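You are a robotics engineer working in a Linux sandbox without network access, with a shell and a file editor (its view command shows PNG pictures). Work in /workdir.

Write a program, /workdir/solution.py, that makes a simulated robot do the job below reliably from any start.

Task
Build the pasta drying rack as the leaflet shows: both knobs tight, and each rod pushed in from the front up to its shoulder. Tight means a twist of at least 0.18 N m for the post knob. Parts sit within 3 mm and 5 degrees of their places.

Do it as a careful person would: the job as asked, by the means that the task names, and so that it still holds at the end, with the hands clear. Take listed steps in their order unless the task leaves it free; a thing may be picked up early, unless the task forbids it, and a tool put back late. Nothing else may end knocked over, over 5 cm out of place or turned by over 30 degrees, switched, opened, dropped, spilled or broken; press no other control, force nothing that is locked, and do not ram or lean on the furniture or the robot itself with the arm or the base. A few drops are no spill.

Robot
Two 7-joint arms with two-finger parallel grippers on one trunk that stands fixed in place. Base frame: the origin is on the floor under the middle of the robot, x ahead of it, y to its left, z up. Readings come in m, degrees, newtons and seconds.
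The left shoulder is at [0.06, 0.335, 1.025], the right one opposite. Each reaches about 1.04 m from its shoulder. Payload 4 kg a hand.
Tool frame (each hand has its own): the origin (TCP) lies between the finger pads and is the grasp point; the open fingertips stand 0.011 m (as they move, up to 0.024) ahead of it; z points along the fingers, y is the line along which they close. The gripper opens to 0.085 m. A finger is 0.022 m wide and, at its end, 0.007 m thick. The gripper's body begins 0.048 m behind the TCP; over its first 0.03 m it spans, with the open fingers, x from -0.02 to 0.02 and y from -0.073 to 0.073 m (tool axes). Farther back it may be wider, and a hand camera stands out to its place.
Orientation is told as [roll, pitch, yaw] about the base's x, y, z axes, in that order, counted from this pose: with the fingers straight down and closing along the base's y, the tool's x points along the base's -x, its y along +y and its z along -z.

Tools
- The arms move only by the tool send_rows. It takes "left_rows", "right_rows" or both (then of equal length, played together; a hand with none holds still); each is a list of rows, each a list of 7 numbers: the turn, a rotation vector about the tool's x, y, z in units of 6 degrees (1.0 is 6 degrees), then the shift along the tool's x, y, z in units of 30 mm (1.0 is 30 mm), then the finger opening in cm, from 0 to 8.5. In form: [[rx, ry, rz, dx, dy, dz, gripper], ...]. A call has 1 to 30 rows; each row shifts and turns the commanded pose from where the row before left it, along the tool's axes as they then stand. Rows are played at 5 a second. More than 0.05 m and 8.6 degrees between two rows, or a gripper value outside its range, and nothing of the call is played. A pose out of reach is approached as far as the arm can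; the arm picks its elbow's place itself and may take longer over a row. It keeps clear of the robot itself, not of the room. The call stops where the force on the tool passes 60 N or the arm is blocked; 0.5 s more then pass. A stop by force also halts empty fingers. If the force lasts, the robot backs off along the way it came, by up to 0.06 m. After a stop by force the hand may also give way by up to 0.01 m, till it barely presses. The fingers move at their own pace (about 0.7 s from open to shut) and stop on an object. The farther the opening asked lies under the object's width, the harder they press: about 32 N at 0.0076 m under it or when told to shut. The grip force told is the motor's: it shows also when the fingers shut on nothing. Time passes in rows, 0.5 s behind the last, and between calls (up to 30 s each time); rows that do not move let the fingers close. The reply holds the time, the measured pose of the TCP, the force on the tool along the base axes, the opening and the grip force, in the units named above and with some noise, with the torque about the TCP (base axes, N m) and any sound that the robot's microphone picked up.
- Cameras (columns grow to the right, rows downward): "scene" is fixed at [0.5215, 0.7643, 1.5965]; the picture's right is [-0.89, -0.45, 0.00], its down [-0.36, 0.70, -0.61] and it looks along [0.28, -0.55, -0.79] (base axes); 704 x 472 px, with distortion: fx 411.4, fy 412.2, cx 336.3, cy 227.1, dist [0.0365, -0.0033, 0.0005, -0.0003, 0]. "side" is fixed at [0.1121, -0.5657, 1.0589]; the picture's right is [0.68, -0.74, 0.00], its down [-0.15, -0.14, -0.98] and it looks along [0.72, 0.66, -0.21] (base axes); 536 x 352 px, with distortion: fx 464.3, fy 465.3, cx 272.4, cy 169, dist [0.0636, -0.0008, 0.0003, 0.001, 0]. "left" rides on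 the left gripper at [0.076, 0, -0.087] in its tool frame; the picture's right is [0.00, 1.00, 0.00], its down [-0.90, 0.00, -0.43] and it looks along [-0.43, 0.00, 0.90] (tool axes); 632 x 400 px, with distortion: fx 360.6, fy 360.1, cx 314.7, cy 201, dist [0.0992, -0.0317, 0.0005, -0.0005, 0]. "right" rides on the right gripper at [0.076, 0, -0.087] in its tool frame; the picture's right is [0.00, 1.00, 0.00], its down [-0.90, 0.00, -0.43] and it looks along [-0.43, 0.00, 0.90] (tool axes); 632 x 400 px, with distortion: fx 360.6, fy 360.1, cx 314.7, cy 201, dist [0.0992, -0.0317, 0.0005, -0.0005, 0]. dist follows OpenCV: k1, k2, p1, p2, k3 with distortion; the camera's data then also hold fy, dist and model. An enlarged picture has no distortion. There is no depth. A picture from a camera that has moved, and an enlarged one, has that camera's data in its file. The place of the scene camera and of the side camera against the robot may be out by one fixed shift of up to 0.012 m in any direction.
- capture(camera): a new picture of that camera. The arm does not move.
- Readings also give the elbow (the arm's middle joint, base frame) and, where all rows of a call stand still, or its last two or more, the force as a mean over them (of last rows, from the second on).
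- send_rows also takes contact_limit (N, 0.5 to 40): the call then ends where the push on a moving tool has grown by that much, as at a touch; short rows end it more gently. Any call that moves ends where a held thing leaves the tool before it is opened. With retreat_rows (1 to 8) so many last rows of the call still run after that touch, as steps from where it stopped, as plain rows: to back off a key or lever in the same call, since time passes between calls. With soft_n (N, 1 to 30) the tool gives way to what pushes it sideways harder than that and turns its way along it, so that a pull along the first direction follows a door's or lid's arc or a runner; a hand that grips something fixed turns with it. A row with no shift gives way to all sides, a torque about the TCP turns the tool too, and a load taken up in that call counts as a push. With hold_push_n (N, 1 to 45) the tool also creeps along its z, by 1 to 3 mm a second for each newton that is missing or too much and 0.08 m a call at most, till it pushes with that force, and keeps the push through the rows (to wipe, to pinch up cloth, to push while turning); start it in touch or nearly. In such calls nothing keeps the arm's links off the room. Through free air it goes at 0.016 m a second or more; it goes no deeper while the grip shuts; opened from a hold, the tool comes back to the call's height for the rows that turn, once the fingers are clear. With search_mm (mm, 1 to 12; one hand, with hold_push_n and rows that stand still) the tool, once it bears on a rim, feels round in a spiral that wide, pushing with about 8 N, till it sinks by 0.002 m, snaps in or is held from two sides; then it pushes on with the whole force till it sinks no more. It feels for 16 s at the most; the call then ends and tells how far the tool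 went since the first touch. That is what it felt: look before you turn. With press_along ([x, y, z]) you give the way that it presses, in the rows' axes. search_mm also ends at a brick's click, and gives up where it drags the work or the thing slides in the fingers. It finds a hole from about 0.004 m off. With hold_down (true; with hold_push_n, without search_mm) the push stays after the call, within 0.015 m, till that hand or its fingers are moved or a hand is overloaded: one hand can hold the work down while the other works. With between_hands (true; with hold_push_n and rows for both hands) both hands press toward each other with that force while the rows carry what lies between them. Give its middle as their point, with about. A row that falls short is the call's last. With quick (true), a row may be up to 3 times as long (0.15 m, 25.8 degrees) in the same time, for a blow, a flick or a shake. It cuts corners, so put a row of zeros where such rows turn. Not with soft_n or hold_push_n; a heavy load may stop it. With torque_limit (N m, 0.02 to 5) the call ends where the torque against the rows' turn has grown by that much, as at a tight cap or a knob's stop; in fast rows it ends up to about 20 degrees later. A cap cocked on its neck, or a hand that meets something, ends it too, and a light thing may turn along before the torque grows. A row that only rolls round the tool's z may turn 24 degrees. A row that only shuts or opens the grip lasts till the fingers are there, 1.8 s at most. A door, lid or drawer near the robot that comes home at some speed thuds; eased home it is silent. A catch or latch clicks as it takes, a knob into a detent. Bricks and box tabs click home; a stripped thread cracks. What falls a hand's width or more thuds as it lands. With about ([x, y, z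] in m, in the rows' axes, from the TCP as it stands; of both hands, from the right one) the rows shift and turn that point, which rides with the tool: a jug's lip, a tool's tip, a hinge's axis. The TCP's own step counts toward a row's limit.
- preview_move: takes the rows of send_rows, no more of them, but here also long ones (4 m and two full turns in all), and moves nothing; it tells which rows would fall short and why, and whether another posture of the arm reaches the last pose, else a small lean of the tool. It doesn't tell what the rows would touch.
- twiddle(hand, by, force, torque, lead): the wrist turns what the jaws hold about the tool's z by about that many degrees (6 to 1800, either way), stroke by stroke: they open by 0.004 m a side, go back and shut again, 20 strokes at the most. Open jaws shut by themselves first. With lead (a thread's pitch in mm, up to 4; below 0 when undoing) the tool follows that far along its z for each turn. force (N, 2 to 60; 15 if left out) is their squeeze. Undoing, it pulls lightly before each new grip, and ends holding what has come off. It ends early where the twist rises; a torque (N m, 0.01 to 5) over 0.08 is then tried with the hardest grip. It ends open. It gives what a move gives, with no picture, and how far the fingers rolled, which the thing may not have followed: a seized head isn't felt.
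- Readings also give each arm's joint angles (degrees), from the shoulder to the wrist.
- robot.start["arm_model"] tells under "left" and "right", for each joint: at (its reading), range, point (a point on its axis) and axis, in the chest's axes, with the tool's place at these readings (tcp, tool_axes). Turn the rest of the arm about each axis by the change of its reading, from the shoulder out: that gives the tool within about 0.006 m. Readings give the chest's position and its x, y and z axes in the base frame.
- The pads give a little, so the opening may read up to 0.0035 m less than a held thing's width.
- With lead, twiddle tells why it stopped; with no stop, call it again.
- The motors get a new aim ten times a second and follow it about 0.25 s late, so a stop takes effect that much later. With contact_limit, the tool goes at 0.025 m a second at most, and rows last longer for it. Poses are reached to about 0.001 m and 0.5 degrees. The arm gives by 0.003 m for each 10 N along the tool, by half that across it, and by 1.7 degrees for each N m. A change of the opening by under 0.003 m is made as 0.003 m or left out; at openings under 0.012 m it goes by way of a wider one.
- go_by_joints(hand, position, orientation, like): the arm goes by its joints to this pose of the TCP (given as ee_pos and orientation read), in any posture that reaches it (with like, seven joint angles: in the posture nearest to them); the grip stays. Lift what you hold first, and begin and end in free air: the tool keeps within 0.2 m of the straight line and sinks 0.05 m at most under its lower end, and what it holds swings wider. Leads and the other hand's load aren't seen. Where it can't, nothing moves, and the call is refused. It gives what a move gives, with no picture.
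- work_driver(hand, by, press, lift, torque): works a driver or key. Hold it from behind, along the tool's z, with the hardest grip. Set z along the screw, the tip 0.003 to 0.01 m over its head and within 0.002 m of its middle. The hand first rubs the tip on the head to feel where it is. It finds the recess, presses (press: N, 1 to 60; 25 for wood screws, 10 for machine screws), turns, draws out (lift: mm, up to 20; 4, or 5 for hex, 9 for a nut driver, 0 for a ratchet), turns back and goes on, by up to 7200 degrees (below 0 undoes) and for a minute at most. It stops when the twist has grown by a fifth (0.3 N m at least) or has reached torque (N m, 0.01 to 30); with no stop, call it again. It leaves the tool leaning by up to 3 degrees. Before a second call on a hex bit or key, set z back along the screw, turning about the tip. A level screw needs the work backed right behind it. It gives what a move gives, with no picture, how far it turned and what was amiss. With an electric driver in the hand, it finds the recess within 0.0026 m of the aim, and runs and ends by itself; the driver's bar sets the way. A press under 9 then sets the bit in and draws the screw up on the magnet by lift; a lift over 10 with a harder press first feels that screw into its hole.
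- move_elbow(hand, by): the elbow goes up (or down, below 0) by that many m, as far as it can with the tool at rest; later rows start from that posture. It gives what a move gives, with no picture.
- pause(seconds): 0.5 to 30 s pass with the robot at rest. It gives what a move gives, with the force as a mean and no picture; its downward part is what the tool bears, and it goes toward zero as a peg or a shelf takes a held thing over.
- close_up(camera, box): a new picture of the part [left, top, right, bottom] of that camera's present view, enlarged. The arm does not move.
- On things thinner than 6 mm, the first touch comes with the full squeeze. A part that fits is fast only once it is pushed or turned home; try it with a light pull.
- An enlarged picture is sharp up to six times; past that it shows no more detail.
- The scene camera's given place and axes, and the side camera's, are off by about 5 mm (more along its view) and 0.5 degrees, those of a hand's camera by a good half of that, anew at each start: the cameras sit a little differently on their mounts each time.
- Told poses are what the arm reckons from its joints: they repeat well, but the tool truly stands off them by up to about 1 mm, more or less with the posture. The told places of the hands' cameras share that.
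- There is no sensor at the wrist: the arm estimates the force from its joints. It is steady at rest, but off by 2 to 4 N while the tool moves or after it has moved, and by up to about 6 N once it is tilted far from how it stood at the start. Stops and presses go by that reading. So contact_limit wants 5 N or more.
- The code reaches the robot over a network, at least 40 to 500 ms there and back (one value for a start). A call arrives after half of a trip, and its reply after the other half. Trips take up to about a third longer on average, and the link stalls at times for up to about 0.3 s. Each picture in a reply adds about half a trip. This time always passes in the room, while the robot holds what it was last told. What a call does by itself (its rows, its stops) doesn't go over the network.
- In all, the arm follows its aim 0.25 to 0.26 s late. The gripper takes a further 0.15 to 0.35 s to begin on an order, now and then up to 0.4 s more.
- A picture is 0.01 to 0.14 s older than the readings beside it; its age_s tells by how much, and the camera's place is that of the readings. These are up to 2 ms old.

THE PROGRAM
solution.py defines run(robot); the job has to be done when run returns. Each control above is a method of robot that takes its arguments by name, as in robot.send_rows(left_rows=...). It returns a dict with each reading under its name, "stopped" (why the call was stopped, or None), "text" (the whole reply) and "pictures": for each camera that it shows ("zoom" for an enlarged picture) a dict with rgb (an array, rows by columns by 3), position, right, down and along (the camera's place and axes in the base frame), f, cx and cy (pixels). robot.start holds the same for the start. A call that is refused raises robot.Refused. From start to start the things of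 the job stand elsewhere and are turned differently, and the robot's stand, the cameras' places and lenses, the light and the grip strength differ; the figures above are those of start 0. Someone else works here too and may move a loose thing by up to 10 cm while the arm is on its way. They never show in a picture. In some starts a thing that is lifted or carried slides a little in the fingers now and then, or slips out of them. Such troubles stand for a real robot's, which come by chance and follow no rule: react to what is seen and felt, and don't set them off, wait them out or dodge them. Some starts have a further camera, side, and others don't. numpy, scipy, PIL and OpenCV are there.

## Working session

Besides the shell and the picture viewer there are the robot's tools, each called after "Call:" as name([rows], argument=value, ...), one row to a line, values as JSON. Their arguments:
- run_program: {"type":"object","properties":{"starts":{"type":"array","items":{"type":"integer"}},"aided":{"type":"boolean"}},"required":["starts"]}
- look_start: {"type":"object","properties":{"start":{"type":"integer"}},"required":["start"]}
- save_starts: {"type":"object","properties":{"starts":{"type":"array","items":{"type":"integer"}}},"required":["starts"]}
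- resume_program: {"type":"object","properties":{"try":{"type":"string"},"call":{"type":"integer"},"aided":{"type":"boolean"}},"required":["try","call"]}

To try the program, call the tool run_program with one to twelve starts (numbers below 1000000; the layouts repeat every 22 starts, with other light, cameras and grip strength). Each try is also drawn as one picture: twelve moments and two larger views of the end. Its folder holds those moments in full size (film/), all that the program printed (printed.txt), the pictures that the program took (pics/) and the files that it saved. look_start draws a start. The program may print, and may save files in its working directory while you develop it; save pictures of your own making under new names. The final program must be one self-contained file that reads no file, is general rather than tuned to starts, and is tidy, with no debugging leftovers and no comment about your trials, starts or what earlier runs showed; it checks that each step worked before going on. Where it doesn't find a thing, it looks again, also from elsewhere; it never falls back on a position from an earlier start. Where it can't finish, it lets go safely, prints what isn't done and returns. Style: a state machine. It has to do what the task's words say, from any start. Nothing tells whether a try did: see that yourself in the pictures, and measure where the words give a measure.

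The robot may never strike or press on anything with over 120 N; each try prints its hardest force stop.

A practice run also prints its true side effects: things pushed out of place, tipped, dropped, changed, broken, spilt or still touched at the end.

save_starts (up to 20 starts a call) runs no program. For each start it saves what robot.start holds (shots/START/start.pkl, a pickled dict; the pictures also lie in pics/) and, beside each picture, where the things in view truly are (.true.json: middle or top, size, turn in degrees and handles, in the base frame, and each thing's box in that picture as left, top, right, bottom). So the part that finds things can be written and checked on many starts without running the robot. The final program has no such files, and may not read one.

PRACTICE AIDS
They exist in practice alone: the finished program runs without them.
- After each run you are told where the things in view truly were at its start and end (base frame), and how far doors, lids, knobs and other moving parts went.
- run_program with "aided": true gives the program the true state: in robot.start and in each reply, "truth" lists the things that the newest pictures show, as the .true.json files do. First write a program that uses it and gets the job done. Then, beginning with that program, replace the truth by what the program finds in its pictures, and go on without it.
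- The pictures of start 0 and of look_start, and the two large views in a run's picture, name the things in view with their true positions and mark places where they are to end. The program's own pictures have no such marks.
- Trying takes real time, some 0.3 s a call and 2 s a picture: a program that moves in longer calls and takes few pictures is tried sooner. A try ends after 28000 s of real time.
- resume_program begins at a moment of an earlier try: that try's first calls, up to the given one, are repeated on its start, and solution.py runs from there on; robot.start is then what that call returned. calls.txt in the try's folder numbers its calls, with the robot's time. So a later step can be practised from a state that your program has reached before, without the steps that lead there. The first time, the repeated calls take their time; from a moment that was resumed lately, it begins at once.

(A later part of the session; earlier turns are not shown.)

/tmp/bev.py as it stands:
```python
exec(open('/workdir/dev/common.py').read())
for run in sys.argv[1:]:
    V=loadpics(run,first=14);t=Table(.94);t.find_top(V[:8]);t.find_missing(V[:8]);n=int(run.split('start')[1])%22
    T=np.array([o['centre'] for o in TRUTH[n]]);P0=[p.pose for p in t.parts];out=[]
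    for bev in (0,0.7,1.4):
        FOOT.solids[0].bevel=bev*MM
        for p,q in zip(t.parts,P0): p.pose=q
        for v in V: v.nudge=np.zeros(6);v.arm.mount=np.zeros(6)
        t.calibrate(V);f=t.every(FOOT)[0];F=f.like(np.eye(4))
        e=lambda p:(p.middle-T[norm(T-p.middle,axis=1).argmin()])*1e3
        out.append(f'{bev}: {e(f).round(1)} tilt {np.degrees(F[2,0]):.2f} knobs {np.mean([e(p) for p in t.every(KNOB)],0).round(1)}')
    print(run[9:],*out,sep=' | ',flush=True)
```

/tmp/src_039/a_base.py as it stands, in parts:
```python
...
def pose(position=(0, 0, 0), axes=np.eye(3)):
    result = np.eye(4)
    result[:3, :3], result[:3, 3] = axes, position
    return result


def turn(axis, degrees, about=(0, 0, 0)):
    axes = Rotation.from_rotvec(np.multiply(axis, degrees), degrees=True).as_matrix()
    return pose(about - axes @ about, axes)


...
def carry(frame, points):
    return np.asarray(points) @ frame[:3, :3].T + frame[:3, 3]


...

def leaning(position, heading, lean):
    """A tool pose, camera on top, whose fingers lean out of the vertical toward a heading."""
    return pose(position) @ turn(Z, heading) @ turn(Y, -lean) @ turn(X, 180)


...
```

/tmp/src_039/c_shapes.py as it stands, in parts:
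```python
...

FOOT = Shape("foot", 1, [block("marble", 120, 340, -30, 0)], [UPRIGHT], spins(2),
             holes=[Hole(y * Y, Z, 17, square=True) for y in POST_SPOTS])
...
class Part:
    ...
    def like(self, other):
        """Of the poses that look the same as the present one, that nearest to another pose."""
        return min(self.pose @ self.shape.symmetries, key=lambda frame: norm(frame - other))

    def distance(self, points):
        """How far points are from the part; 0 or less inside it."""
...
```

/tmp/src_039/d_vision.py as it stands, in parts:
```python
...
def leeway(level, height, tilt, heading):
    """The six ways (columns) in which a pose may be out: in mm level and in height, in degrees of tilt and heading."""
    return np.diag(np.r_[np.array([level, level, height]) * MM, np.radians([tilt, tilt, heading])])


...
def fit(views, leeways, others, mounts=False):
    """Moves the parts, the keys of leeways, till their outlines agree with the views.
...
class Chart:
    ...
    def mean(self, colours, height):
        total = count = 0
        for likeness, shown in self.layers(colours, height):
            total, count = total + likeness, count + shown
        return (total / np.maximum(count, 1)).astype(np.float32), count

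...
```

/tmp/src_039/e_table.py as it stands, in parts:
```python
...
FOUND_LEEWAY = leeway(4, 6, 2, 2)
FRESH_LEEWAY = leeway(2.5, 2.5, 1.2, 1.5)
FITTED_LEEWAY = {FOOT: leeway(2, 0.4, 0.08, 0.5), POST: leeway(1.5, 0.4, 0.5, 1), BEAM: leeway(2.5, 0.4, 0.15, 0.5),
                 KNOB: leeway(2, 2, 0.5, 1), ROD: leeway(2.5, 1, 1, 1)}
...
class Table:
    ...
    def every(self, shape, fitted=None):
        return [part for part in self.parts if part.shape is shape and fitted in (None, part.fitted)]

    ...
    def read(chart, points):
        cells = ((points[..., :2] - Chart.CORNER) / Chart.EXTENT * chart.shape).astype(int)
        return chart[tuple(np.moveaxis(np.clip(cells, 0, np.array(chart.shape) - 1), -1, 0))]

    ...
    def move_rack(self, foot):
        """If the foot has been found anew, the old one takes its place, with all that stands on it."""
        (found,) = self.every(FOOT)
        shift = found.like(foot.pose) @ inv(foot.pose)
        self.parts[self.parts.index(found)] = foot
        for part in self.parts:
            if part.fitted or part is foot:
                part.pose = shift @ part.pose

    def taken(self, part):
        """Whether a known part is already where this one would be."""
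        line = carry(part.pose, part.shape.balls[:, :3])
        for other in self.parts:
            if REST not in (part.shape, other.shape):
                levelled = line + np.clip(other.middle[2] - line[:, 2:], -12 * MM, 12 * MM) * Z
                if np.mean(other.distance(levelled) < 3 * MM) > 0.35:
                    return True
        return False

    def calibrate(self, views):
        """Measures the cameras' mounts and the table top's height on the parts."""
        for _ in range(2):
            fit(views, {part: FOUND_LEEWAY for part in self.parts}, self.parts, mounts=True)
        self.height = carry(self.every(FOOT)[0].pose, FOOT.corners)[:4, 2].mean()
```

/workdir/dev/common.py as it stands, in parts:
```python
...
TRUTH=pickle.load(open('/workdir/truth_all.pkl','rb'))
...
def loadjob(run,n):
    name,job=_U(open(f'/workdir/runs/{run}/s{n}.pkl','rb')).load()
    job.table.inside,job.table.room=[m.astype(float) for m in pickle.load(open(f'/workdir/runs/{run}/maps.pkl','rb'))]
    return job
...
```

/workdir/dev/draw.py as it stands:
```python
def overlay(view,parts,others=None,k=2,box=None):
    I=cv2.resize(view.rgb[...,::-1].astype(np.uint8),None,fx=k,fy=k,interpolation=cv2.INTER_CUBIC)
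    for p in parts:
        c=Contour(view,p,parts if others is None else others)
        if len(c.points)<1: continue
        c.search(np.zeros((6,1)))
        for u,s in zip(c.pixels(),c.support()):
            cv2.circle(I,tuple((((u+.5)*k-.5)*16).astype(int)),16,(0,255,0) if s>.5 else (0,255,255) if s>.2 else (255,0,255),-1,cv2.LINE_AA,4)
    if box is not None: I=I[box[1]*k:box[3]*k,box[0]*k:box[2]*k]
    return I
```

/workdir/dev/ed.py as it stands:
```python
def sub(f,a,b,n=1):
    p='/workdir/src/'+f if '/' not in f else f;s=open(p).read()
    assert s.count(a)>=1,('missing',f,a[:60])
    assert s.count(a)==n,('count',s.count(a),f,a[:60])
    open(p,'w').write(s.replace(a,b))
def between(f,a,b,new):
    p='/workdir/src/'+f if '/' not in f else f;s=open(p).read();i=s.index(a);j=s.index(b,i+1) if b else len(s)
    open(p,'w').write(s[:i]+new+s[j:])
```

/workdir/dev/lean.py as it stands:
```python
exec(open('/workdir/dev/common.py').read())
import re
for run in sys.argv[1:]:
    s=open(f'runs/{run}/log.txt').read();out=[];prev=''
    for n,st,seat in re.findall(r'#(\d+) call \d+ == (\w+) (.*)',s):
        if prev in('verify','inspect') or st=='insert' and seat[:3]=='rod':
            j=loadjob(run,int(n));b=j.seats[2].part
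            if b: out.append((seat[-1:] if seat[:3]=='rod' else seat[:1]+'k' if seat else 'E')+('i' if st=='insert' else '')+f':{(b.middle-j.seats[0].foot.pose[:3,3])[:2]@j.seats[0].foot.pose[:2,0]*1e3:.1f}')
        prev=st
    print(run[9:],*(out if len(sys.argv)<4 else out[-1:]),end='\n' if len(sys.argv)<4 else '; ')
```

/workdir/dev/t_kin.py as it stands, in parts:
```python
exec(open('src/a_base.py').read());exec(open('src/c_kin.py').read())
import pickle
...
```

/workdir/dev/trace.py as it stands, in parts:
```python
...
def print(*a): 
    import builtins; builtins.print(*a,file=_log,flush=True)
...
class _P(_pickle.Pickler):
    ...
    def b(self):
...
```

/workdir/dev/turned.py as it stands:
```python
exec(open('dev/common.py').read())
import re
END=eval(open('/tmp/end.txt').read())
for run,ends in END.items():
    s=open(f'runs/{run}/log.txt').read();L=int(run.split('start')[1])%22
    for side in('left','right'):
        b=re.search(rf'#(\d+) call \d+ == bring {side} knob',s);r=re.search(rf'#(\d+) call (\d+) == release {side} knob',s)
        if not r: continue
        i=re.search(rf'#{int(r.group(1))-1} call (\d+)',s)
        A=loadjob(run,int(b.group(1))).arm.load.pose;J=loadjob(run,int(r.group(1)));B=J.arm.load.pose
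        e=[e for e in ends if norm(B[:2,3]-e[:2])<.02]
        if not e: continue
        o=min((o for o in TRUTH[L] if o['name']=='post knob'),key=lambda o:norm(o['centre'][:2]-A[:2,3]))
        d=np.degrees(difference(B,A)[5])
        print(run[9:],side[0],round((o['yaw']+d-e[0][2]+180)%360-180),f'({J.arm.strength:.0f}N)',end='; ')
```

View /tmp/a.png

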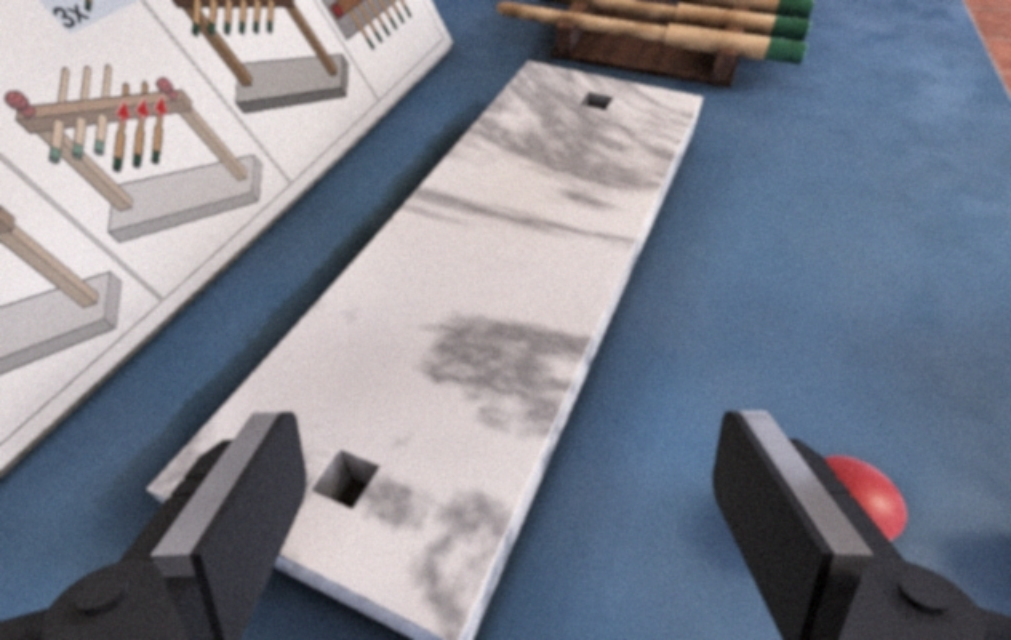

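```bash
cd /workdir && python3 - <<'P'
exec(open('/workdir/dev/ed.py').read())
between('e_table.py','    def calibrate(self, views):',None,'''    def calibrate(self, views):
        """Measures the cameras' mounts and the table top's height on the parts. The foot is known to be level."""
        (foot,) = self.every(FOOT)
        foot.pose = levelled(foot.pose)
        leeways = {part: FOUND_LEEWAY for part in self.parts} | {foot: leeway(4, 6, 0.01, 2)}
        for _ in range(2):
            fit(views, leeways, self.parts, mounts=True)
        self.height = carry(foot.pose, FOOT.corners)[:4, 2].mean()
''')
sub('e_table.py',"shift = found.like(foot.pose) @ inv(foot.pose)","shift = levelled(found.like(foot.pose)) @ inv(levelled(foot.pose))")
sub('e_table.py',"FOOT: leeway(2, 0.4, 0.08, 0.5)","FOOT: leeway(2, 0.4, 0.02, 0.5)")
sub('e_table.py',"levelled = line +","raised = line +")
sub('e_table.py',"other.distance(levelled)","other.distance(raised)")
sub('a_base.py','''def leaning(position''','''def levelled(frame):
    """The pose with the same heading and its z axis upright."""
    return pose(frame[:3, 3]) @ turn(Z, np.degrees(np.arctan2(frame[1, 0], frame[0, 0])))


def leaning(position''')
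P
export OMP_NUM_THREADS=1; echo 040_start70400 040_start92006 040_start547020 040_start325014 040_start103009 040_start81203 | xargs -P2 -n3 python3 /tmp/bev.py; for r in 040_start70400 040_start658023 040_start769026; do grep -B3 "not seen going in\|not on both" runs/$r/log.txt | cut -c1-170; done
```

```text
70400 | 0: [ 0.7 -0.5  0.2] tilt -0.00 knobs [-0.  -0.   0.6] | 0.7: [ 0.7 -0.5  0.6] tilt -0.00 knobs [ 0.  -0.1  0.7] | 1.4: [ 0.7 -0.4  0.8] tilt -0.00 knobs [ 0.1 -0.2  0.7]
325014 | 0: [-0.1  0.3 -0.4] tilt -0.00 knobs [-0.   0.  -0.3] | 0.7: [-0.1  0.3 -0. ] tilt -0.00 knobs [ 0.  -0.  -0.2] | 1.4: [-0.   0.2  0.3] tilt -0.00 knobs [ 0.1 -0.1 -0.2]
92006 | 0: [1.  0.5 1.5] tilt -0.01 knobs [0.3 0.7 0.5] | 0.7: [0.8 0.4 1.6] tilt -0.00 knobs [0.5 0.5 0.6] | 1.4: [0.7 0.3 1.7] tilt -0.00 knobs [0.6 0.2 0.6]
103009 | 0: [0.4 0.3 0.8] tilt -0.00 knobs [0.4 0.7 0.9] | 0.7: [0.4 0.4 1. ] tilt -0.00 knobs [0.4 0.5 1. ] | 1.4: [0.3 0.4 1.1] tilt -0.00 knobs [0.5 0.3 0.9]
81203 | 0: [1.7 0.  1.9] tilt -0.00 knobs [ 1.4 -0.1  1.1] | 0.7: [1.4 0.2 1.8] tilt -0.00 knobs [ 1.3 -0.1  1. ] | 1.4: [1.  0.4 1.6] tilt -0.00 knobs [ 1.1 -0.2  1. ]
547020 | 0: [ 0.4  0.7 -0.1] tilt -0.01 knobs [-0.4  0.7 -0.1] | 0.7: [0.4 0.7 0.2] tilt -0.01 knobs [-0.3  0.6 -0.1] | 1.4: [0.2 0.6 0.4] tilt -0.00 knobs [-0.2  0.5  0. ]
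    fit23 knob 0.78 [-0.6  0.2  0.5] [ 0.3 -0.4 -0. ] | beam 0.90 [-0.  -0.3 -0.3] [-0.   0.  -0.1]
[375s cpu 33] #27 call 174 == insert right knob
    fit24 knob 0.37 [2.4 1.2 0.2] [ 2.6 -3.4 -0. ] | beam 0.91 [ 0.   0.6 -0.1] [-0.   0.   0.2]
right knob: the knob is not seen going in
--
    fit26 knob 0.77 [-0.6  0.1  0.3] [ 0.1 -0.2  0. ] | beam 0.89 [ 0.   0.5 -0.1] [ 0.   0.  -0.1]
[401s cpu 34] #31 call 192 == insert right knob
    fit27 knob 0.42 [2.9 1.5 0.1] [ 2.8 -3.8 -0. ] | beam 0.91 [-0.1  0.8 -0. ] [0.  0.  0.1]
right knob: the knob is not seen going in
--
    fit101 rod 0.82 [-0.1 -0.2  0.5] [ 0.  -0.1 -0.1] | beam 0.72 [-0.  -0.1 -0.3] [ 0.  -0.   0.1]
[2157s cpu 77] #100 call 1093 == insert rod 6
    fit102 rod 0.77 [ 0.1 -0.  -0.1] [-0.1  0.3  0.1] | beam 0.41 [ 0.1 -0.8 -0.2] [ 0. -0.  0.]
rod 6: the rod is not seen going in
[287s cpu 45] #17 call 132 == insert beam
    fit17 beam 0.94 [-0.5 -0.1  1.4] [-2.  -0.2 -0.2] | post 0.91 [-0.3 -0.1 -0.1] [-0.1  0.  -0. ] | post 0.74 [ 0.  -0.3 -0. ] [ 0.  -0.  -0.1]
    glance [32.6  0.1  2.7 26.1 39.1]
beam: the beam is not on both studs
[337s cpu 33] #22 call 158 == insert beam
    fit20 beam 0.93 [ 0.2  0.  -0.6] [ 0.3  0.  -0.2] | post 0.73 [-0.4  0.  -0.1] [0.1 0.  0.1] | post 0.91 [ 0.1 -0.2  0. ] [-0. -0. -0.]
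    glance [35.1  1.   1.8 39.4 30.9]
beam: the beam is not on both studs
```

```bash
cd /workdir && sed -i 's/block("marble", 120, 340, -30, 0)/block("marble", 120, 340, -30, 0, bevel=0.8)/' src/c_shapes.py && python3 - <<'P'
exec(open('dev/common.py').read())
E=eval(open('/tmp/end.txt').read())
E.update({'035_start58':[(.827,.195,56),(.868,-.082,-156)],'035_start66':[(.925,.001,-162),(.885,.278,-60)],'035_start40':[(.851,.32,85),(.842,.04,-136)],'035_start23':[(.89,.256,-50),(.741,.019,146)],'035_start35':[(.851,.178,-22),(.791,-.096,-141)]})
N={'040_start70400':[(.925,.001,-163),(.884,.277,143)],'040_start81203':[(.89,.256,-65),(.741,.019,122)],'040_start92006':[(.768,.323,179),(.724,.047,78)],'040_start103009':[(.563,.108,-111),(.844,.107,-38)],'040_start214011':[(.81,.202,-173),(.707,-.058,-126)],'040_start325014':[(.682,.129,26),(.658,-.151,-50)],'040_start436017':[(.813,.277,-114),(.811,-.002,141)],'040_start547020':[(.708,.212,-106),(.736,-.066,69)],'040_start658023':[(.746,.266,170),(.777,-.012,125)],'040_start769026':[(.794,.327,148),(.751,.051,48)]}
E.update(N);open('/tmp/end_all.txt','w').write(repr(E));open('/tmp/end.txt','w').write(repr(N))
for r,k in E.items():
    L=int(r.split('start')[1])%22;f=[o for o in TRUTH[L] if 'foot' in o['name']][0];a=np.radians(f['yaw']+90);b=np.array([np.cos(a),np.sin(a)]);b*=np.sign(b@(1,.1))
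    n=max(int(x.split('/s')[-1][:-4]) for x in glob.glob(f'runs/{r}/s[0-9]*.pkl'))
    try:
        j=loadjob(r,n);F=j.seats[0].foot.pose;m=lambda p:(p.middle-F[:3,3])[:2]@F[:2,0]*1e3
        print(f'L{L} {(np.mean(k,0)[:2]-f["centre"][:2])@b*1e3:.1f} (b{m(j.seats[2].part):.1f} k{(m(j.seats[3].part)+m(j.seats[4].part))/2:.1f} p{np.mean([s.part.pose[:2,2]@F[:2,0] for s in j.seats[:2]])*236:.1f})',end='; ')
    except Exception as e: print(e)
P
echo; python3 dev/turned.py; echo; python3 dev/lean.py 035_start66
```

```text
L10 -0.5 (b-0.6 k0.2 p-0.1); L20 2.0 (b1.0 k2.0 p1.8); L7 0.2 (b-0.6 k-0.6 p1.0); L2 0.0 (b-0.9 k-0.6 p-0.1); L19 1.1 (b0.6 k1.0 p0.7); L16 0.5 (b0.5 k0.8 p0.8); L5 0.5 (b0.8 k-0.1 p0.0); L8 -0.0 (b-0.8 k-0.4 p-0.1); L9 0.5 (b-0.3 k0.2 p-0.1); L11 -0.5 (b-0.3 k-0.3 p-0.8); L12 0.0 (b-0.7 k-0.1 p-0.6); L17 -0.0 (b-0.8 k-0.3 p-0.3); L21 2.0 (b1.4 k2.2 p1.3); L14 -0.4 (b-0.0 k-0.1 p0.4); L0 3.0 (b1.2 k2.2 p1.8); L18 0.5 (b-0.2 k-0.3 p-0.5); L1 0.2 (b-0.9 k-0.2 p0.6); L13 1.0 (b-0.1 k0.6 p0.7); L0 2.5 (b1.8 k1.9 p1.5); L1 0.2 (b-1.1 k0.1 p0.3); L2 1.0 (b0.5 k0.9 p0.7); L5 0.5 (b0.6 k-0.0 p0.2); L17 -0.5 (b-0.4 k-0.2 p-0.3); L8 -0.0 (b-1.5 k-1.0 p-0.7); L21 -0.0 (b-0.2 k-0.3 p-0.8); L12 0.0 (b-0.8 k0.1 p-0.7); L3 0.5 (b-0.2 k-0.3 p-0.0); L16 -0.5 (b-0.4 k-0.3 p-0.3); 
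70400 l 179 (30N); 70400 r 31 (30N); 81203 l 36 (43N); 81203 r 20 (43N); 92006 l 19 (29N); 92006 r 21 (28N); 103009 l 31 (26N); 103009 r 26 (26N); 214011 l 42 (44N); 214011 r 41 (44N); 325014 l -163 (28N); 325014 r 21 (28N); 436017 l 17 (24N); 436017 r 17 (24N); 547020 l 32 (36N); 547020 r 31 (35N); 658023 l 35 (34N); 658023 r 33 (33N); 769026 l 37 (42N); 769026 r 26 (42N); 
66 rk:-1.1 rk:-0.0 rk:-0.9 lk:-1.6 lk:-1.3 lk:-1.4 lk:-2.2 lk:-2.9 lk:-2.9 1:-3.5 1i:-2.9 2:-0.7 2i:-0.6 3:0.9 3i:0.5 4:1.7 4i:1.9 5:1.8 5i:1.6 6:1.6 6i:1.9 E:1.8 E:1.2
```

```bash
cd /workdir && wc -l src/*.py && cat src/h_job.py
```

```text
   89 src/a_base.py
  105 src/b_kin.py
  188 src/c_shapes.py
  294 src/d_vision.py
  160 src/e_table.py
  368 src/f_motion.py
  217 src/g_seats.py
  461 src/h_job.py
 1882 total
# ---------------------------------------------------------------- the job

# A way for an arm to take hold of a part.
Take = namedtuple("Take", "cost arm grasp way")

# Tool poses from which each hand looks over the table: ahead of and outward from its shoulder, heading, lean.
LOOKOUTS = ((0.44, -0.16, -25, 20), (0.66, -0.16, -10, 38), (0.66, 0.16, 10, 35), (0.44, 0.16, 0, 25))
MORE_LOOKOUTS = ((0.36, -0.05, 15, 25), (0.54, -0.3, -50, 30), (0.7, 0.0, 0, 50), (0.56, 0.08, 45, 30))


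class Job:
    """The state machine. Each state is a method that returns the next one."""

    PATIENCE = 20                               # how often a state may come up for one seat

    def __init__(self, robot):
        readings = dict(robot.start)
        self.table = Table(min(readings["left_ee_pos"][2], readings["right_ee_pos"][2]) - 0.1)
        self.arms = left, right = [Arm(name, robot, readings, self.table) for name in ("left", "right")]
        left.other, right.other = right, left
        self.seats, self.seat = [], None
        self.arm, self.grasp, self.way = left, None, None       # the working arm, its grasp, its way to the seat
        self.visits, self.inspected = Counter(), False

    @property
    def troubles(self):
        """How many there have been with the present seat."""
        return self.visits[self.seat, "recover"]

    def run(self, state):
        while state:
            self.visits[self.seat, state.__name__] += 1
            if self.visits[self.seat, state.__name__] > self.PATIENCE:
                state = self.finish
            for arm in self.arms:
                arm.whim = min(0.3 * self.troubles, 2)
            try:
                state = state()
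            except Trouble as trouble:
                print(f"{self.seat.name if self.seat else 'rack'}: {trouble}")
                state = self.recover

    # -- states

    def survey(self):
        """Finds the table and the parts, and measures how the cameras sit on the hands."""
        views = self.look_around(LOOKOUTS)
        self.table.parts.clear()
        self.table.find_top(views)
        views = self.find_missing(views)
        self.table.find_room(views)
        foot = self.table.every(FOOT)[0]
        for arm in self.arms:
            views += arm.look_at(foot.middle, [foot], 0.3, 45, count=3)
            arm.park()
        self.table.calibrate(views)
        foot.pose = foot.like(turn(Z, np.degrees(np.arctan2(foot.middle[1], foot.middle[0])) / 2))
        self.seats = seats_of(foot)
        return self.choose

    def choose(self):
        self.seat = next((seat for seat in self.seats if not seat.done), None)
        if self.seat is None:
            return self.finish if self.inspected else self.inspect
        return self.verify if self.seat.part else self.pick

    def pick(self):
        """Takes a part for the seat, after a look at it from close by."""
        parts = sorted(self.table.every(self.seat.shape, fitted=False),
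                       key=lambda part: norm(part.middle - self.seat.place()[:3, 3]))
        for seat, part in itertools.product((self.seat, None), parts):
            take = self.best_take(part, seat)
            if take:
                break
        else:
            raise Trouble(f"there is no {self.seat.shape.name} that the fingers get round")
        arm, before = take.arm, part.pose
        arm.begin(take.way)
        arm.fingers(WIDE_OPEN)
        if part in self.table.refresh([arm.picture()], self.table.loose()) and self.troubles % 4 < 3:
            raise Trouble(f"the {part.shape.name} is no longer where it was")
        distance, angle = apart(part.pose, before)
        if distance > 4 * MM or angle > 3:
            return self.pick
        if self.seat.sits(part) and self.troubles % 2:
            self.seat.take(part)
            return self.verify
        self.close_on(part, take, part.pose @ inv(before) @ take.way.path)
        if not self.seat.holds(part):
            arm.slide(pose(12 * MM * Z) @ arm.aim, pace=4 * MM)
            arm.slide(pose(50 * MM * Z) @ arm.aim)
        elif part.shape is ROD:
            self.set_straight()
            self.seat.push(arm)
            return self.release
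        elif not self.draw_out():
            return self.release
        if part.shape is not KNOB:              # of a knob, the hand's own camera shows only the round cap
            self.find_load([arm.picture()])
        return self.bring

    def bring(self):
        """Carries the part near its place, if the hand can put it in as it holds it."""
        arm = self.arm
        for opening, margins in ((self.grasp.opening, CLOSE), (self.grasp.width + 7 * MM, CLOSE / 3)):
            self.way = self.seat.way(arm, inv(arm.grip), opening, arm.load, margins=margins, near=arm.posture)
            if self.way:
                self.grasp = self.grasp._replace(opening=opening)
                arm.begin(self.way)
                return self.line_up
        return self.regrasp

    def regrasp(self):
        """Hands the part over, or lays it down, so that it can be taken in a way that serves."""
        if self.arm.load.shape in (BEAM, KNOB) and self.hand_over():
            return self.bring
        self.put_down(self.seat)
        return self.pick

    def line_up(self):
        """Lets the part hover before its place, and measures the one against the other from three sides."""
        arm, seat, part = self.arm, self.seat, self.arm.load
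        self.find_load([self.watch(), arm.picture()], slides=(12, 24, 38, 54, 72))
        distance, angle = apart(self.tool_at(seat.depth + STAND_OFF), arm.tool)
        if distance > 20 * MM or angle > 6:
            return self.bring
        arm.feel(self.tool_at(seat.depth + HOVER))
        views = [arm.other.picture()]
        views += [self.watch(unlike=views), arm.picture()]
        if not self.table.measure(views, [part] + seat.bases(), arm.play_of_load()):
            raise Trouble(f"the {part.shape.name} is not seen before its place")
        arm.hold(part)
        distance, angle = apart(self.tool_at(seat.depth + HOVER), arm.tool)
        return self.insert if distance < 6 * MM and angle < 3 else self.bring

    def insert(self):
        """Puts the part in. If that fails it is drawn out again, unless it sticks."""
        try:
            self.seat.drive(self.arm, self.tool_at, self.glance)
        except Trouble:
            if not self.arm.load or self.draw_out():
                raise
        return self.release

    def release(self):
        """Leaves the part in its place. A knob gets its first turns before; a post or the beam sinks home."""
        arm, seat = self.arm, self.seat
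        seat.take(arm.load)
        arm.load, self.inspected = None, False
        if seat.shape is KNOB:
            self.screw(720)
        elif seat.shape is not ROD:
            seat.part.pose = seat.at_rest(seat.part)
        arm.fingers(self.grasp.opening)
        arm.slide(backed(arm.aim, 50 * MM), pace=10 * MM)
        return self.verify

    def verify(self):
        """Looks whether the part sits in its place; if it does not seem to, again from other sides."""
        seat, part = self.seat, self.seat.part
        parts = [part] + seat.bases()
        if not (self.table.measure([arm.picture() for arm in self.arms], parts, FRESH_LEEWAY) and seat.sits(part)
                or self.table.measure(self.look_at_seat(), parts, FOUND_LEEWAY) and seat.sits(part)):
            seat.take(None)
            raise Trouble(f"the {part.shape.name} does not sit in its place")
        if seat.is_loose():
            return self.tighten
        part.pose, seat.done = seat.at_rest(part), True
        return self.choose

    def tighten(self):
        seat, knob = self.seat, self.seat.part
        takes = [Take(way.cost + grasp.cost, arm, grasp, way) for arm in self.arms for grasp in KNOB.grasps[:8:2]
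                 for way in [seat.way(arm, grasp.tool, grasp.opening, knob)] if way]
        if not takes:
            raise Trouble("no hand reaches the knob")
        _, self.arm, self.grasp, self.way = min(takes, key=lambda take: take.cost)
        self.arm.begin(self.way)
        self.arm.fingers(self.grasp.opening)
        start = self.way.path[1] @ inv(self.grasp.tool)
        if not self.arm.feel(pose(knob.pose[:3, 3], start[:3, :3]) @ self.grasp.tool):
            raise Trouble("the fingers met something beside the knob")
        self.screw(min(900, max(seat.errors(knob).short, 0) / THREAD_LEAD * 360 + 500))
        self.arm.slide(backed(self.arm.aim, 50 * MM), pace=10 * MM)
        return self.verify

    def inspect(self):
        """A last look at the whole rack. A rod that is not seen at home is gone over again."""
        parts = [seat.part for seat in self.seats] + self.table.every(FOOT)
        tops = [seat.place()[:3, 3] for seat in self.seats if seat.shape is KNOB]
        views = []
        for arm in self.arms:
            arm.other.park()
            views += arm.look_at(tops, parts, 0.34, 45, count=2, unlike=views)
        support = fit(views, {part: FITTED_LEEWAY[part.shape] for part in parts}, self.table.parts)
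        for seat in self.seats:
            seat.done = seat.is_home(seat.part) and (seat.shape is not ROD or support[seat.part] > STILL_SEEN)
        self.inspected = True
        return self.choose if all(seat.done or seat.shape is ROD for seat in self.seats) else self.finish

    def recover(self):
        """After a trouble: tries again with the part in hand, or else takes stock of everything."""
        for arm in self.arms:
            arm.back_off()
        if not self.seats:
            return self.survey
        if self.arm.load and self.troubles % 3:
            return self.bring
        if self.arm.load:
            self.put_down()
        self.take_stock()
        return self.choose

    def finish(self):
        for arm in sorted(self.arms, key=lambda arm: arm.load is None):
            try:
                if arm.load:
                    self.set_aside()
                arm.back_off()
                arm.park()
            except Trouble as trouble:
                print(f"end: {trouble}")
        undone = [seat.name for seat in self.seats if not seat.done] if self.seats else ["the whole rack"]
        print(f"Not done: {', '.join(undone)}." if undone else "The rack is built.")

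    # -- looking

    def look_around(self, lookouts):
        views = []
        for arm in self.arms:
            arm.other.park()
            side = arm.linkage.side
            for ahead, outward, heading, lean in lookouts:
                tool = leaning(arm.linkage.shoulder + (ahead, side * outward, 0.1), side * heading, lean)
                if arm.can_stand(tool):
                    arm.travel(tool)
                    arm.fingers(WIDE_OPEN)
                    views.append(arm.picture())
        return views

    def find_missing(self, views):
        """Looks for the missing parts in the views, and then from elsewhere."""
        self.table.find_missing(views)
        if self.table.missing():
            views = views + self.look_around(MORE_LOOKOUTS)
            self.table.find_missing(views, raised=(0, 15, 30))
        if not self.table.every(FOOT):
            raise Trouble("the foot is not found")
        return views

    def take_stock(self):
        """Brings all parts up to date. A part that is not on the table may have stayed in its seat."""
        table, foot, seat = self.table, self.seats[0].foot, self.seat
        views = self.look_around(LOOKOUTS)
        for part in table.refresh(views, table.loose()):
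            table.parts.remove(part)
        if foot in table.parts and fitted_alone(views, FOOT, foot.pose, ARM_LEEWAY, table.standing())[0] < SEEN:
            table.parts.remove(foot)
        if seat and not seat.part and seat.shape in table.missing() and foot in table.parts:
            depths = np.arange(0, seat.depth, 10 * MM)
            table.adopt(self.look_at_seat(), seat.shape, [seat.short_of(seat.place(), depth) for depth in depths])
        views = self.find_missing(views)
        table.refresh(views, table.loose())
        table.move_rack(foot)

    def look_at_seat(self):
        seat, views = self.seat, []
        subjects = seat.bases() + [seat.part]
        for arm in self.arms:
            arm.other.park()
            views += arm.look_at(seat.marks(), subjects, *seat.viewing, unlike=views)
        return views

    def watch(self, unlike=()):
        """A picture of the held part and its place, taken by the other hand from where it may stay."""
        arm, seat = self.arm, self.seat
        views = arm.other.look_at(seat.marks(), [arm.load] + seat.bases(), *seat.viewing,
                                  avoid=arm.sweep(self.way), unlike=unlike)
        if not views:
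            raise Trouble("the other hand finds no place to watch from")
        return views[0]

    def find_load(self, views, slides=()):
        """Finds the held part in the views, even if it has swung in the fingers or slid by one of so many mm."""
        arm, part = self.arm, self.arm.load
        others, as_taken = self.table.standing(), arm.tool @ inv(self.grasp.tool)
        pad, across, play = carry(arm.tool, PAD), arm.tool[:3, 1], arm.play_of_load()
        best, frame = fitted_alone(views, part.shape, part.pose, play, others)
        changes = [(swing, 0) for swing in (2, 7, 14, 22, 31, 42, 55, 70, 85)] + [(0, slide) for slide in slides]
        for (swing, slide), sign in itertools.product(changes, (1, -1)):
            if best < (0.7 if swing else 0.93):
                guess = turn(across, sign * swing, pad) @ as_taken if swing else frame @ pose(sign * slide * MM * Z)
                support, found = fitted_alone(views, part.shape, guess, play, others)
                if support > best + 0.04:
                    best, frame = support, found
        if best > SEEN:
            part.pose = frame
            arm.hold(part)

    def glance(self):
        """The errors of the held part as both cameras show it now; what is believed stays as it is."""
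        parts = [self.arm.load] + self.seat.bases()
        views = [arm.picture() for arm in self.arms]
        before = [part.pose for part in parts]
        if not self.table.measure(views, parts, self.arm.play_of_load()):
            raise Trouble(f"the {self.seat.shape.name} is not seen going in")
        errors = self.seat.errors(self.arm.load)
        for part, frame in zip(parts, before):
            part.pose = frame
        return errors

    # -- handling

    def tool_at(self, short):
        """The tool's pose with the held part that far short of home."""
        symmetries = self.seat.shape.symmetries
        home = self.seat.place() @ symmetries[self.way.index % len(symmetries)]
        return self.seat.short_of(home, short) @ inv(self.arm.grip)

    def set_straight(self):
        """Brings a held part that is some way in its place into line with it."""
        arm, seat = self.arm, self.seat
        short, place = seat.errors(arm.load).short, Part(seat.shape, seat.place()).like(arm.load.pose)
        if short < seat.depth - 5 * MM:
            arm.slide(seat.short_of(place, short) @ inv(arm.grip), pace=2 * MM, degrees=1, contact_limit=8)

    def draw_out(self):
        """Draws the held part out of its place. Tells whether it came."""
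        arm, seat = self.arm, self.seat
        self.set_straight()
        return arm.feel(seat.short_of(arm.aim, seat.depth + STAND_OFF - seat.errors(arm.load).short), limit=10)

    def best_take(self, part, seat, arms=None, avoid=None, endings=None):
        """The easiest way to take a part so that it can go to the seat. A lying part is taken from above."""
        best, endings = None, {} if endings is None else endings
        lying = part.middle[2] < self.table.height + 80 * MM
        grasps = sorted(enumerate(part.shape.grasps), key=lambda pair: pair[1].cost)
        for (k, grasp), arm in itertools.product(grasps, arms or self.arms):
            if best and best.cost < grasp.cost + 0.3 or seat and not grasp.final:
                continue
            if seat and (arm, k) not in endings:
                endings[arm, k] = seat.way(arm, grasp.tool, grasp.opening, part)
            ending = endings[arm, k] if seat else Way(0.0, None, None, [None])
            if ending is None or best and best.cost < grasp.cost + ending.cost:
                continue
            tools = part.pose @ part.shape.symmetries @ grasp.tool
            across = tools[:, :3, 1]
            away = unit(Z - across[:, 2:] * across) if lying else -tools[:, :3, 2]
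            paths = np.repeat(tools[:, None], 4, axis=1)
            paths[..., :3, 3] += np.array([75, 35, 15, 0])[:, None] * MM * away[:, None]
            way = arm.best_way(paths, hand_balls(grasp.opening), 4 * np.abs(across[:, 2]) * lying,
                               avoid=avoid, near=ending.postures[0])
            if way and (best is None or grasp.cost + way.cost + ending.cost < best.cost):
                best = Take(grasp.cost + way.cost + ending.cost, arm, grasp, way)
        return best

    def close_on(self, part, take, path):
        """Follows the path to a part and grips it."""
        arm, grasp = take.arm, take.grasp
        arm.fingers(grasp.opening)
        arm.slide(path[1])
        if not arm.creep(path[-1], (0, 0, 0)) and apart(arm.tool, path[-1])[0] > 3 * MM:
            arm.slide(path[0])
            raise Trouble(f"the fingers met something beside the {part.shape.name}")
        arm.fingers(0.0)
        if abs(arm.gap - grasp.width + MM) > 3 * MM:
            arm.fingers(grasp.opening)
            arm.slide(path[0])
            raise Trouble(f"the fingers did not get the {part.shape.name}")
        part.pose = arm.tool @ inv(grasp.tool)
        arm.hold(part)
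        self.arm, self.grasp = arm, grasp

    def hand_over(self):
        giver, part, endings = self.arm, self.arm.load, {}
        spots = np.array(list(itertools.product(np.arange(0.5, 0.8, 0.05), (-0.05, 0.05, 0.15), (0.15, 0.34))))
        spots = spots[self.table.read(self.table.inside, spots) > 0.06]
        frames = np.array([pose(spot + self.table.height * Z) @ turn(Z, heading) @ stance @ symmetry
                           for spot in spots for heading in (60, 90, 120)
                           for stance in part.shape.stances for symmetry in part.shape.symmetries])
        tools = frames @ inv(giver.grip)
        paths = np.stack([tools, backed(tools, 50 * MM)], axis=1)
        for way in itertools.islice(giver.ways(paths, giver.body(), 3 * frames[:, 2, 3], [part], MARGINS), 60):
            part.pose = frames[way.index]
            take = self.best_take(part, self.seat, [giver.other], giver.linkage.balls(
                way.postures, hand_balls(self.grasp.opening)), endings)
            part.pose = giver.tool @ giver.grip
            if take:
                giver.other.park()
                giver.begin(way)
                take.arm.fingers(take.grasp.opening)
                take.arm.begin(take.way)
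                self.find_load([arm.picture() for arm in self.arms])
                opening = self.grasp.opening
                self.close_on(part, take, part.pose @ inv(frames[way.index]) @ take.way.path)
                giver.let_go(opening)
                giver.slide(backed(giver.aim, 50 * MM))
                giver.park()
                return True
        return False

    def put_down(self, seat=None):
        """Lays the held part on a free spot of the table; with a seat, so that it can be taken for that one."""
        arm, part, shape, endings = self.arm, self.arm.load, self.arm.load.shape, {}
        for frame in itertools.chain.from_iterable(self.table.free_spots(part, stance) for stance in shape.stances):
            tools = frame @ shape.symmetries @ inv(arm.grip)
            paths = np.stack([pose(up * MM * Z) @ tools for up in (70, 20, 7)], axis=1)
            way = arm.best_way(paths, hand_balls(self.grasp.opening), 4 * np.abs(tools[:, 2, 1]), [part])
            part.pose = frame
            serves = way and way.cost < 3 and (seat is None or self.best_take(part, seat, endings=endings))
            part.pose = arm.tool @ arm.grip
            if serves:
                arm.begin(way)
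                arm.feel(pose(-8 * MM * Z) @ way.path[-1], limit=6)
                arm.let_go(self.grasp.opening)
                part.pose = frame
                arm.slide(way.path[0])
                return
        raise Trouble(f"there is no spot to lay the {shape.name} down")

    def set_aside(self):
        """Lets go of the held part on a free spot or, failing that, on whatever is under it."""
        arm = self.arm
        try:
            self.put_down()
        except Trouble:
            if arm.load:
                height = carry(arm.load.pose, arm.load.shape.corners)[:, 2].min() - self.table.height
                arm.feel(pose(-height * Z) @ arm.aim, limit=5)
                arm.let_go(self.grasp.opening)

    def screw(self, degrees):
        """Turns the knob between the fingers by about that much, or till it is tight.

        The studs are too far off for an upright hand, so the leaning hand swings round the stud, stroke by
        stroke. The pads slide on the knob at about twice the twist asked for, which spares the thread.
        """
        arm, seat, knob = self.arm, self.seat, self.seat.part
        arc = seat.ARCS[self.way.index // len(KNOB.symmetries)]
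        start, axis, left = arm.aim, knob.pose[:3, 3], max(seat.errors(knob).short, 0)
        squeezed = self.grasp.width - np.interp(max(arm.strength, arm.other.strength), (30, 45), (13, 8)) * MM
        for _ in range(int(np.ceil(degrees / arc))):
            sink = min(left, THREAD_LEAD * arc / 360)
            stroke = [pose(-share * sink * Z) @ turn(Z, -share * arc, axis) @ start
                      for share in np.linspace(0, 1, int(np.ceil(arc / 7.5)) + 1)]
            arm.fingers(squeezed)
            if not squeezed + 1.2 * MM < arm.gap < self.grasp.width + 3 * MM or not arm.slide(*stroke[1:]):
                break
            left, start = left - sink, pose(-sink * Z) @ start
            if left < THREAD_LEAD:
                seat.firm_strokes += arm.twist_let_go(axis, self.grasp.opening) > TIGHT
            arm.fingers(self.grasp.opening)
            if not (seat.is_loose() and arm.slide(*stroke[-2:0:-1], start) and arm.linkage.strain(arm.posture) < 9):
                break
        arm.fingers(self.grasp.opening)
        knob.pose = seat.short_of(seat.place(), left)


def run(robot):
    job = Job(robot)
    job.run(job.survey)
```

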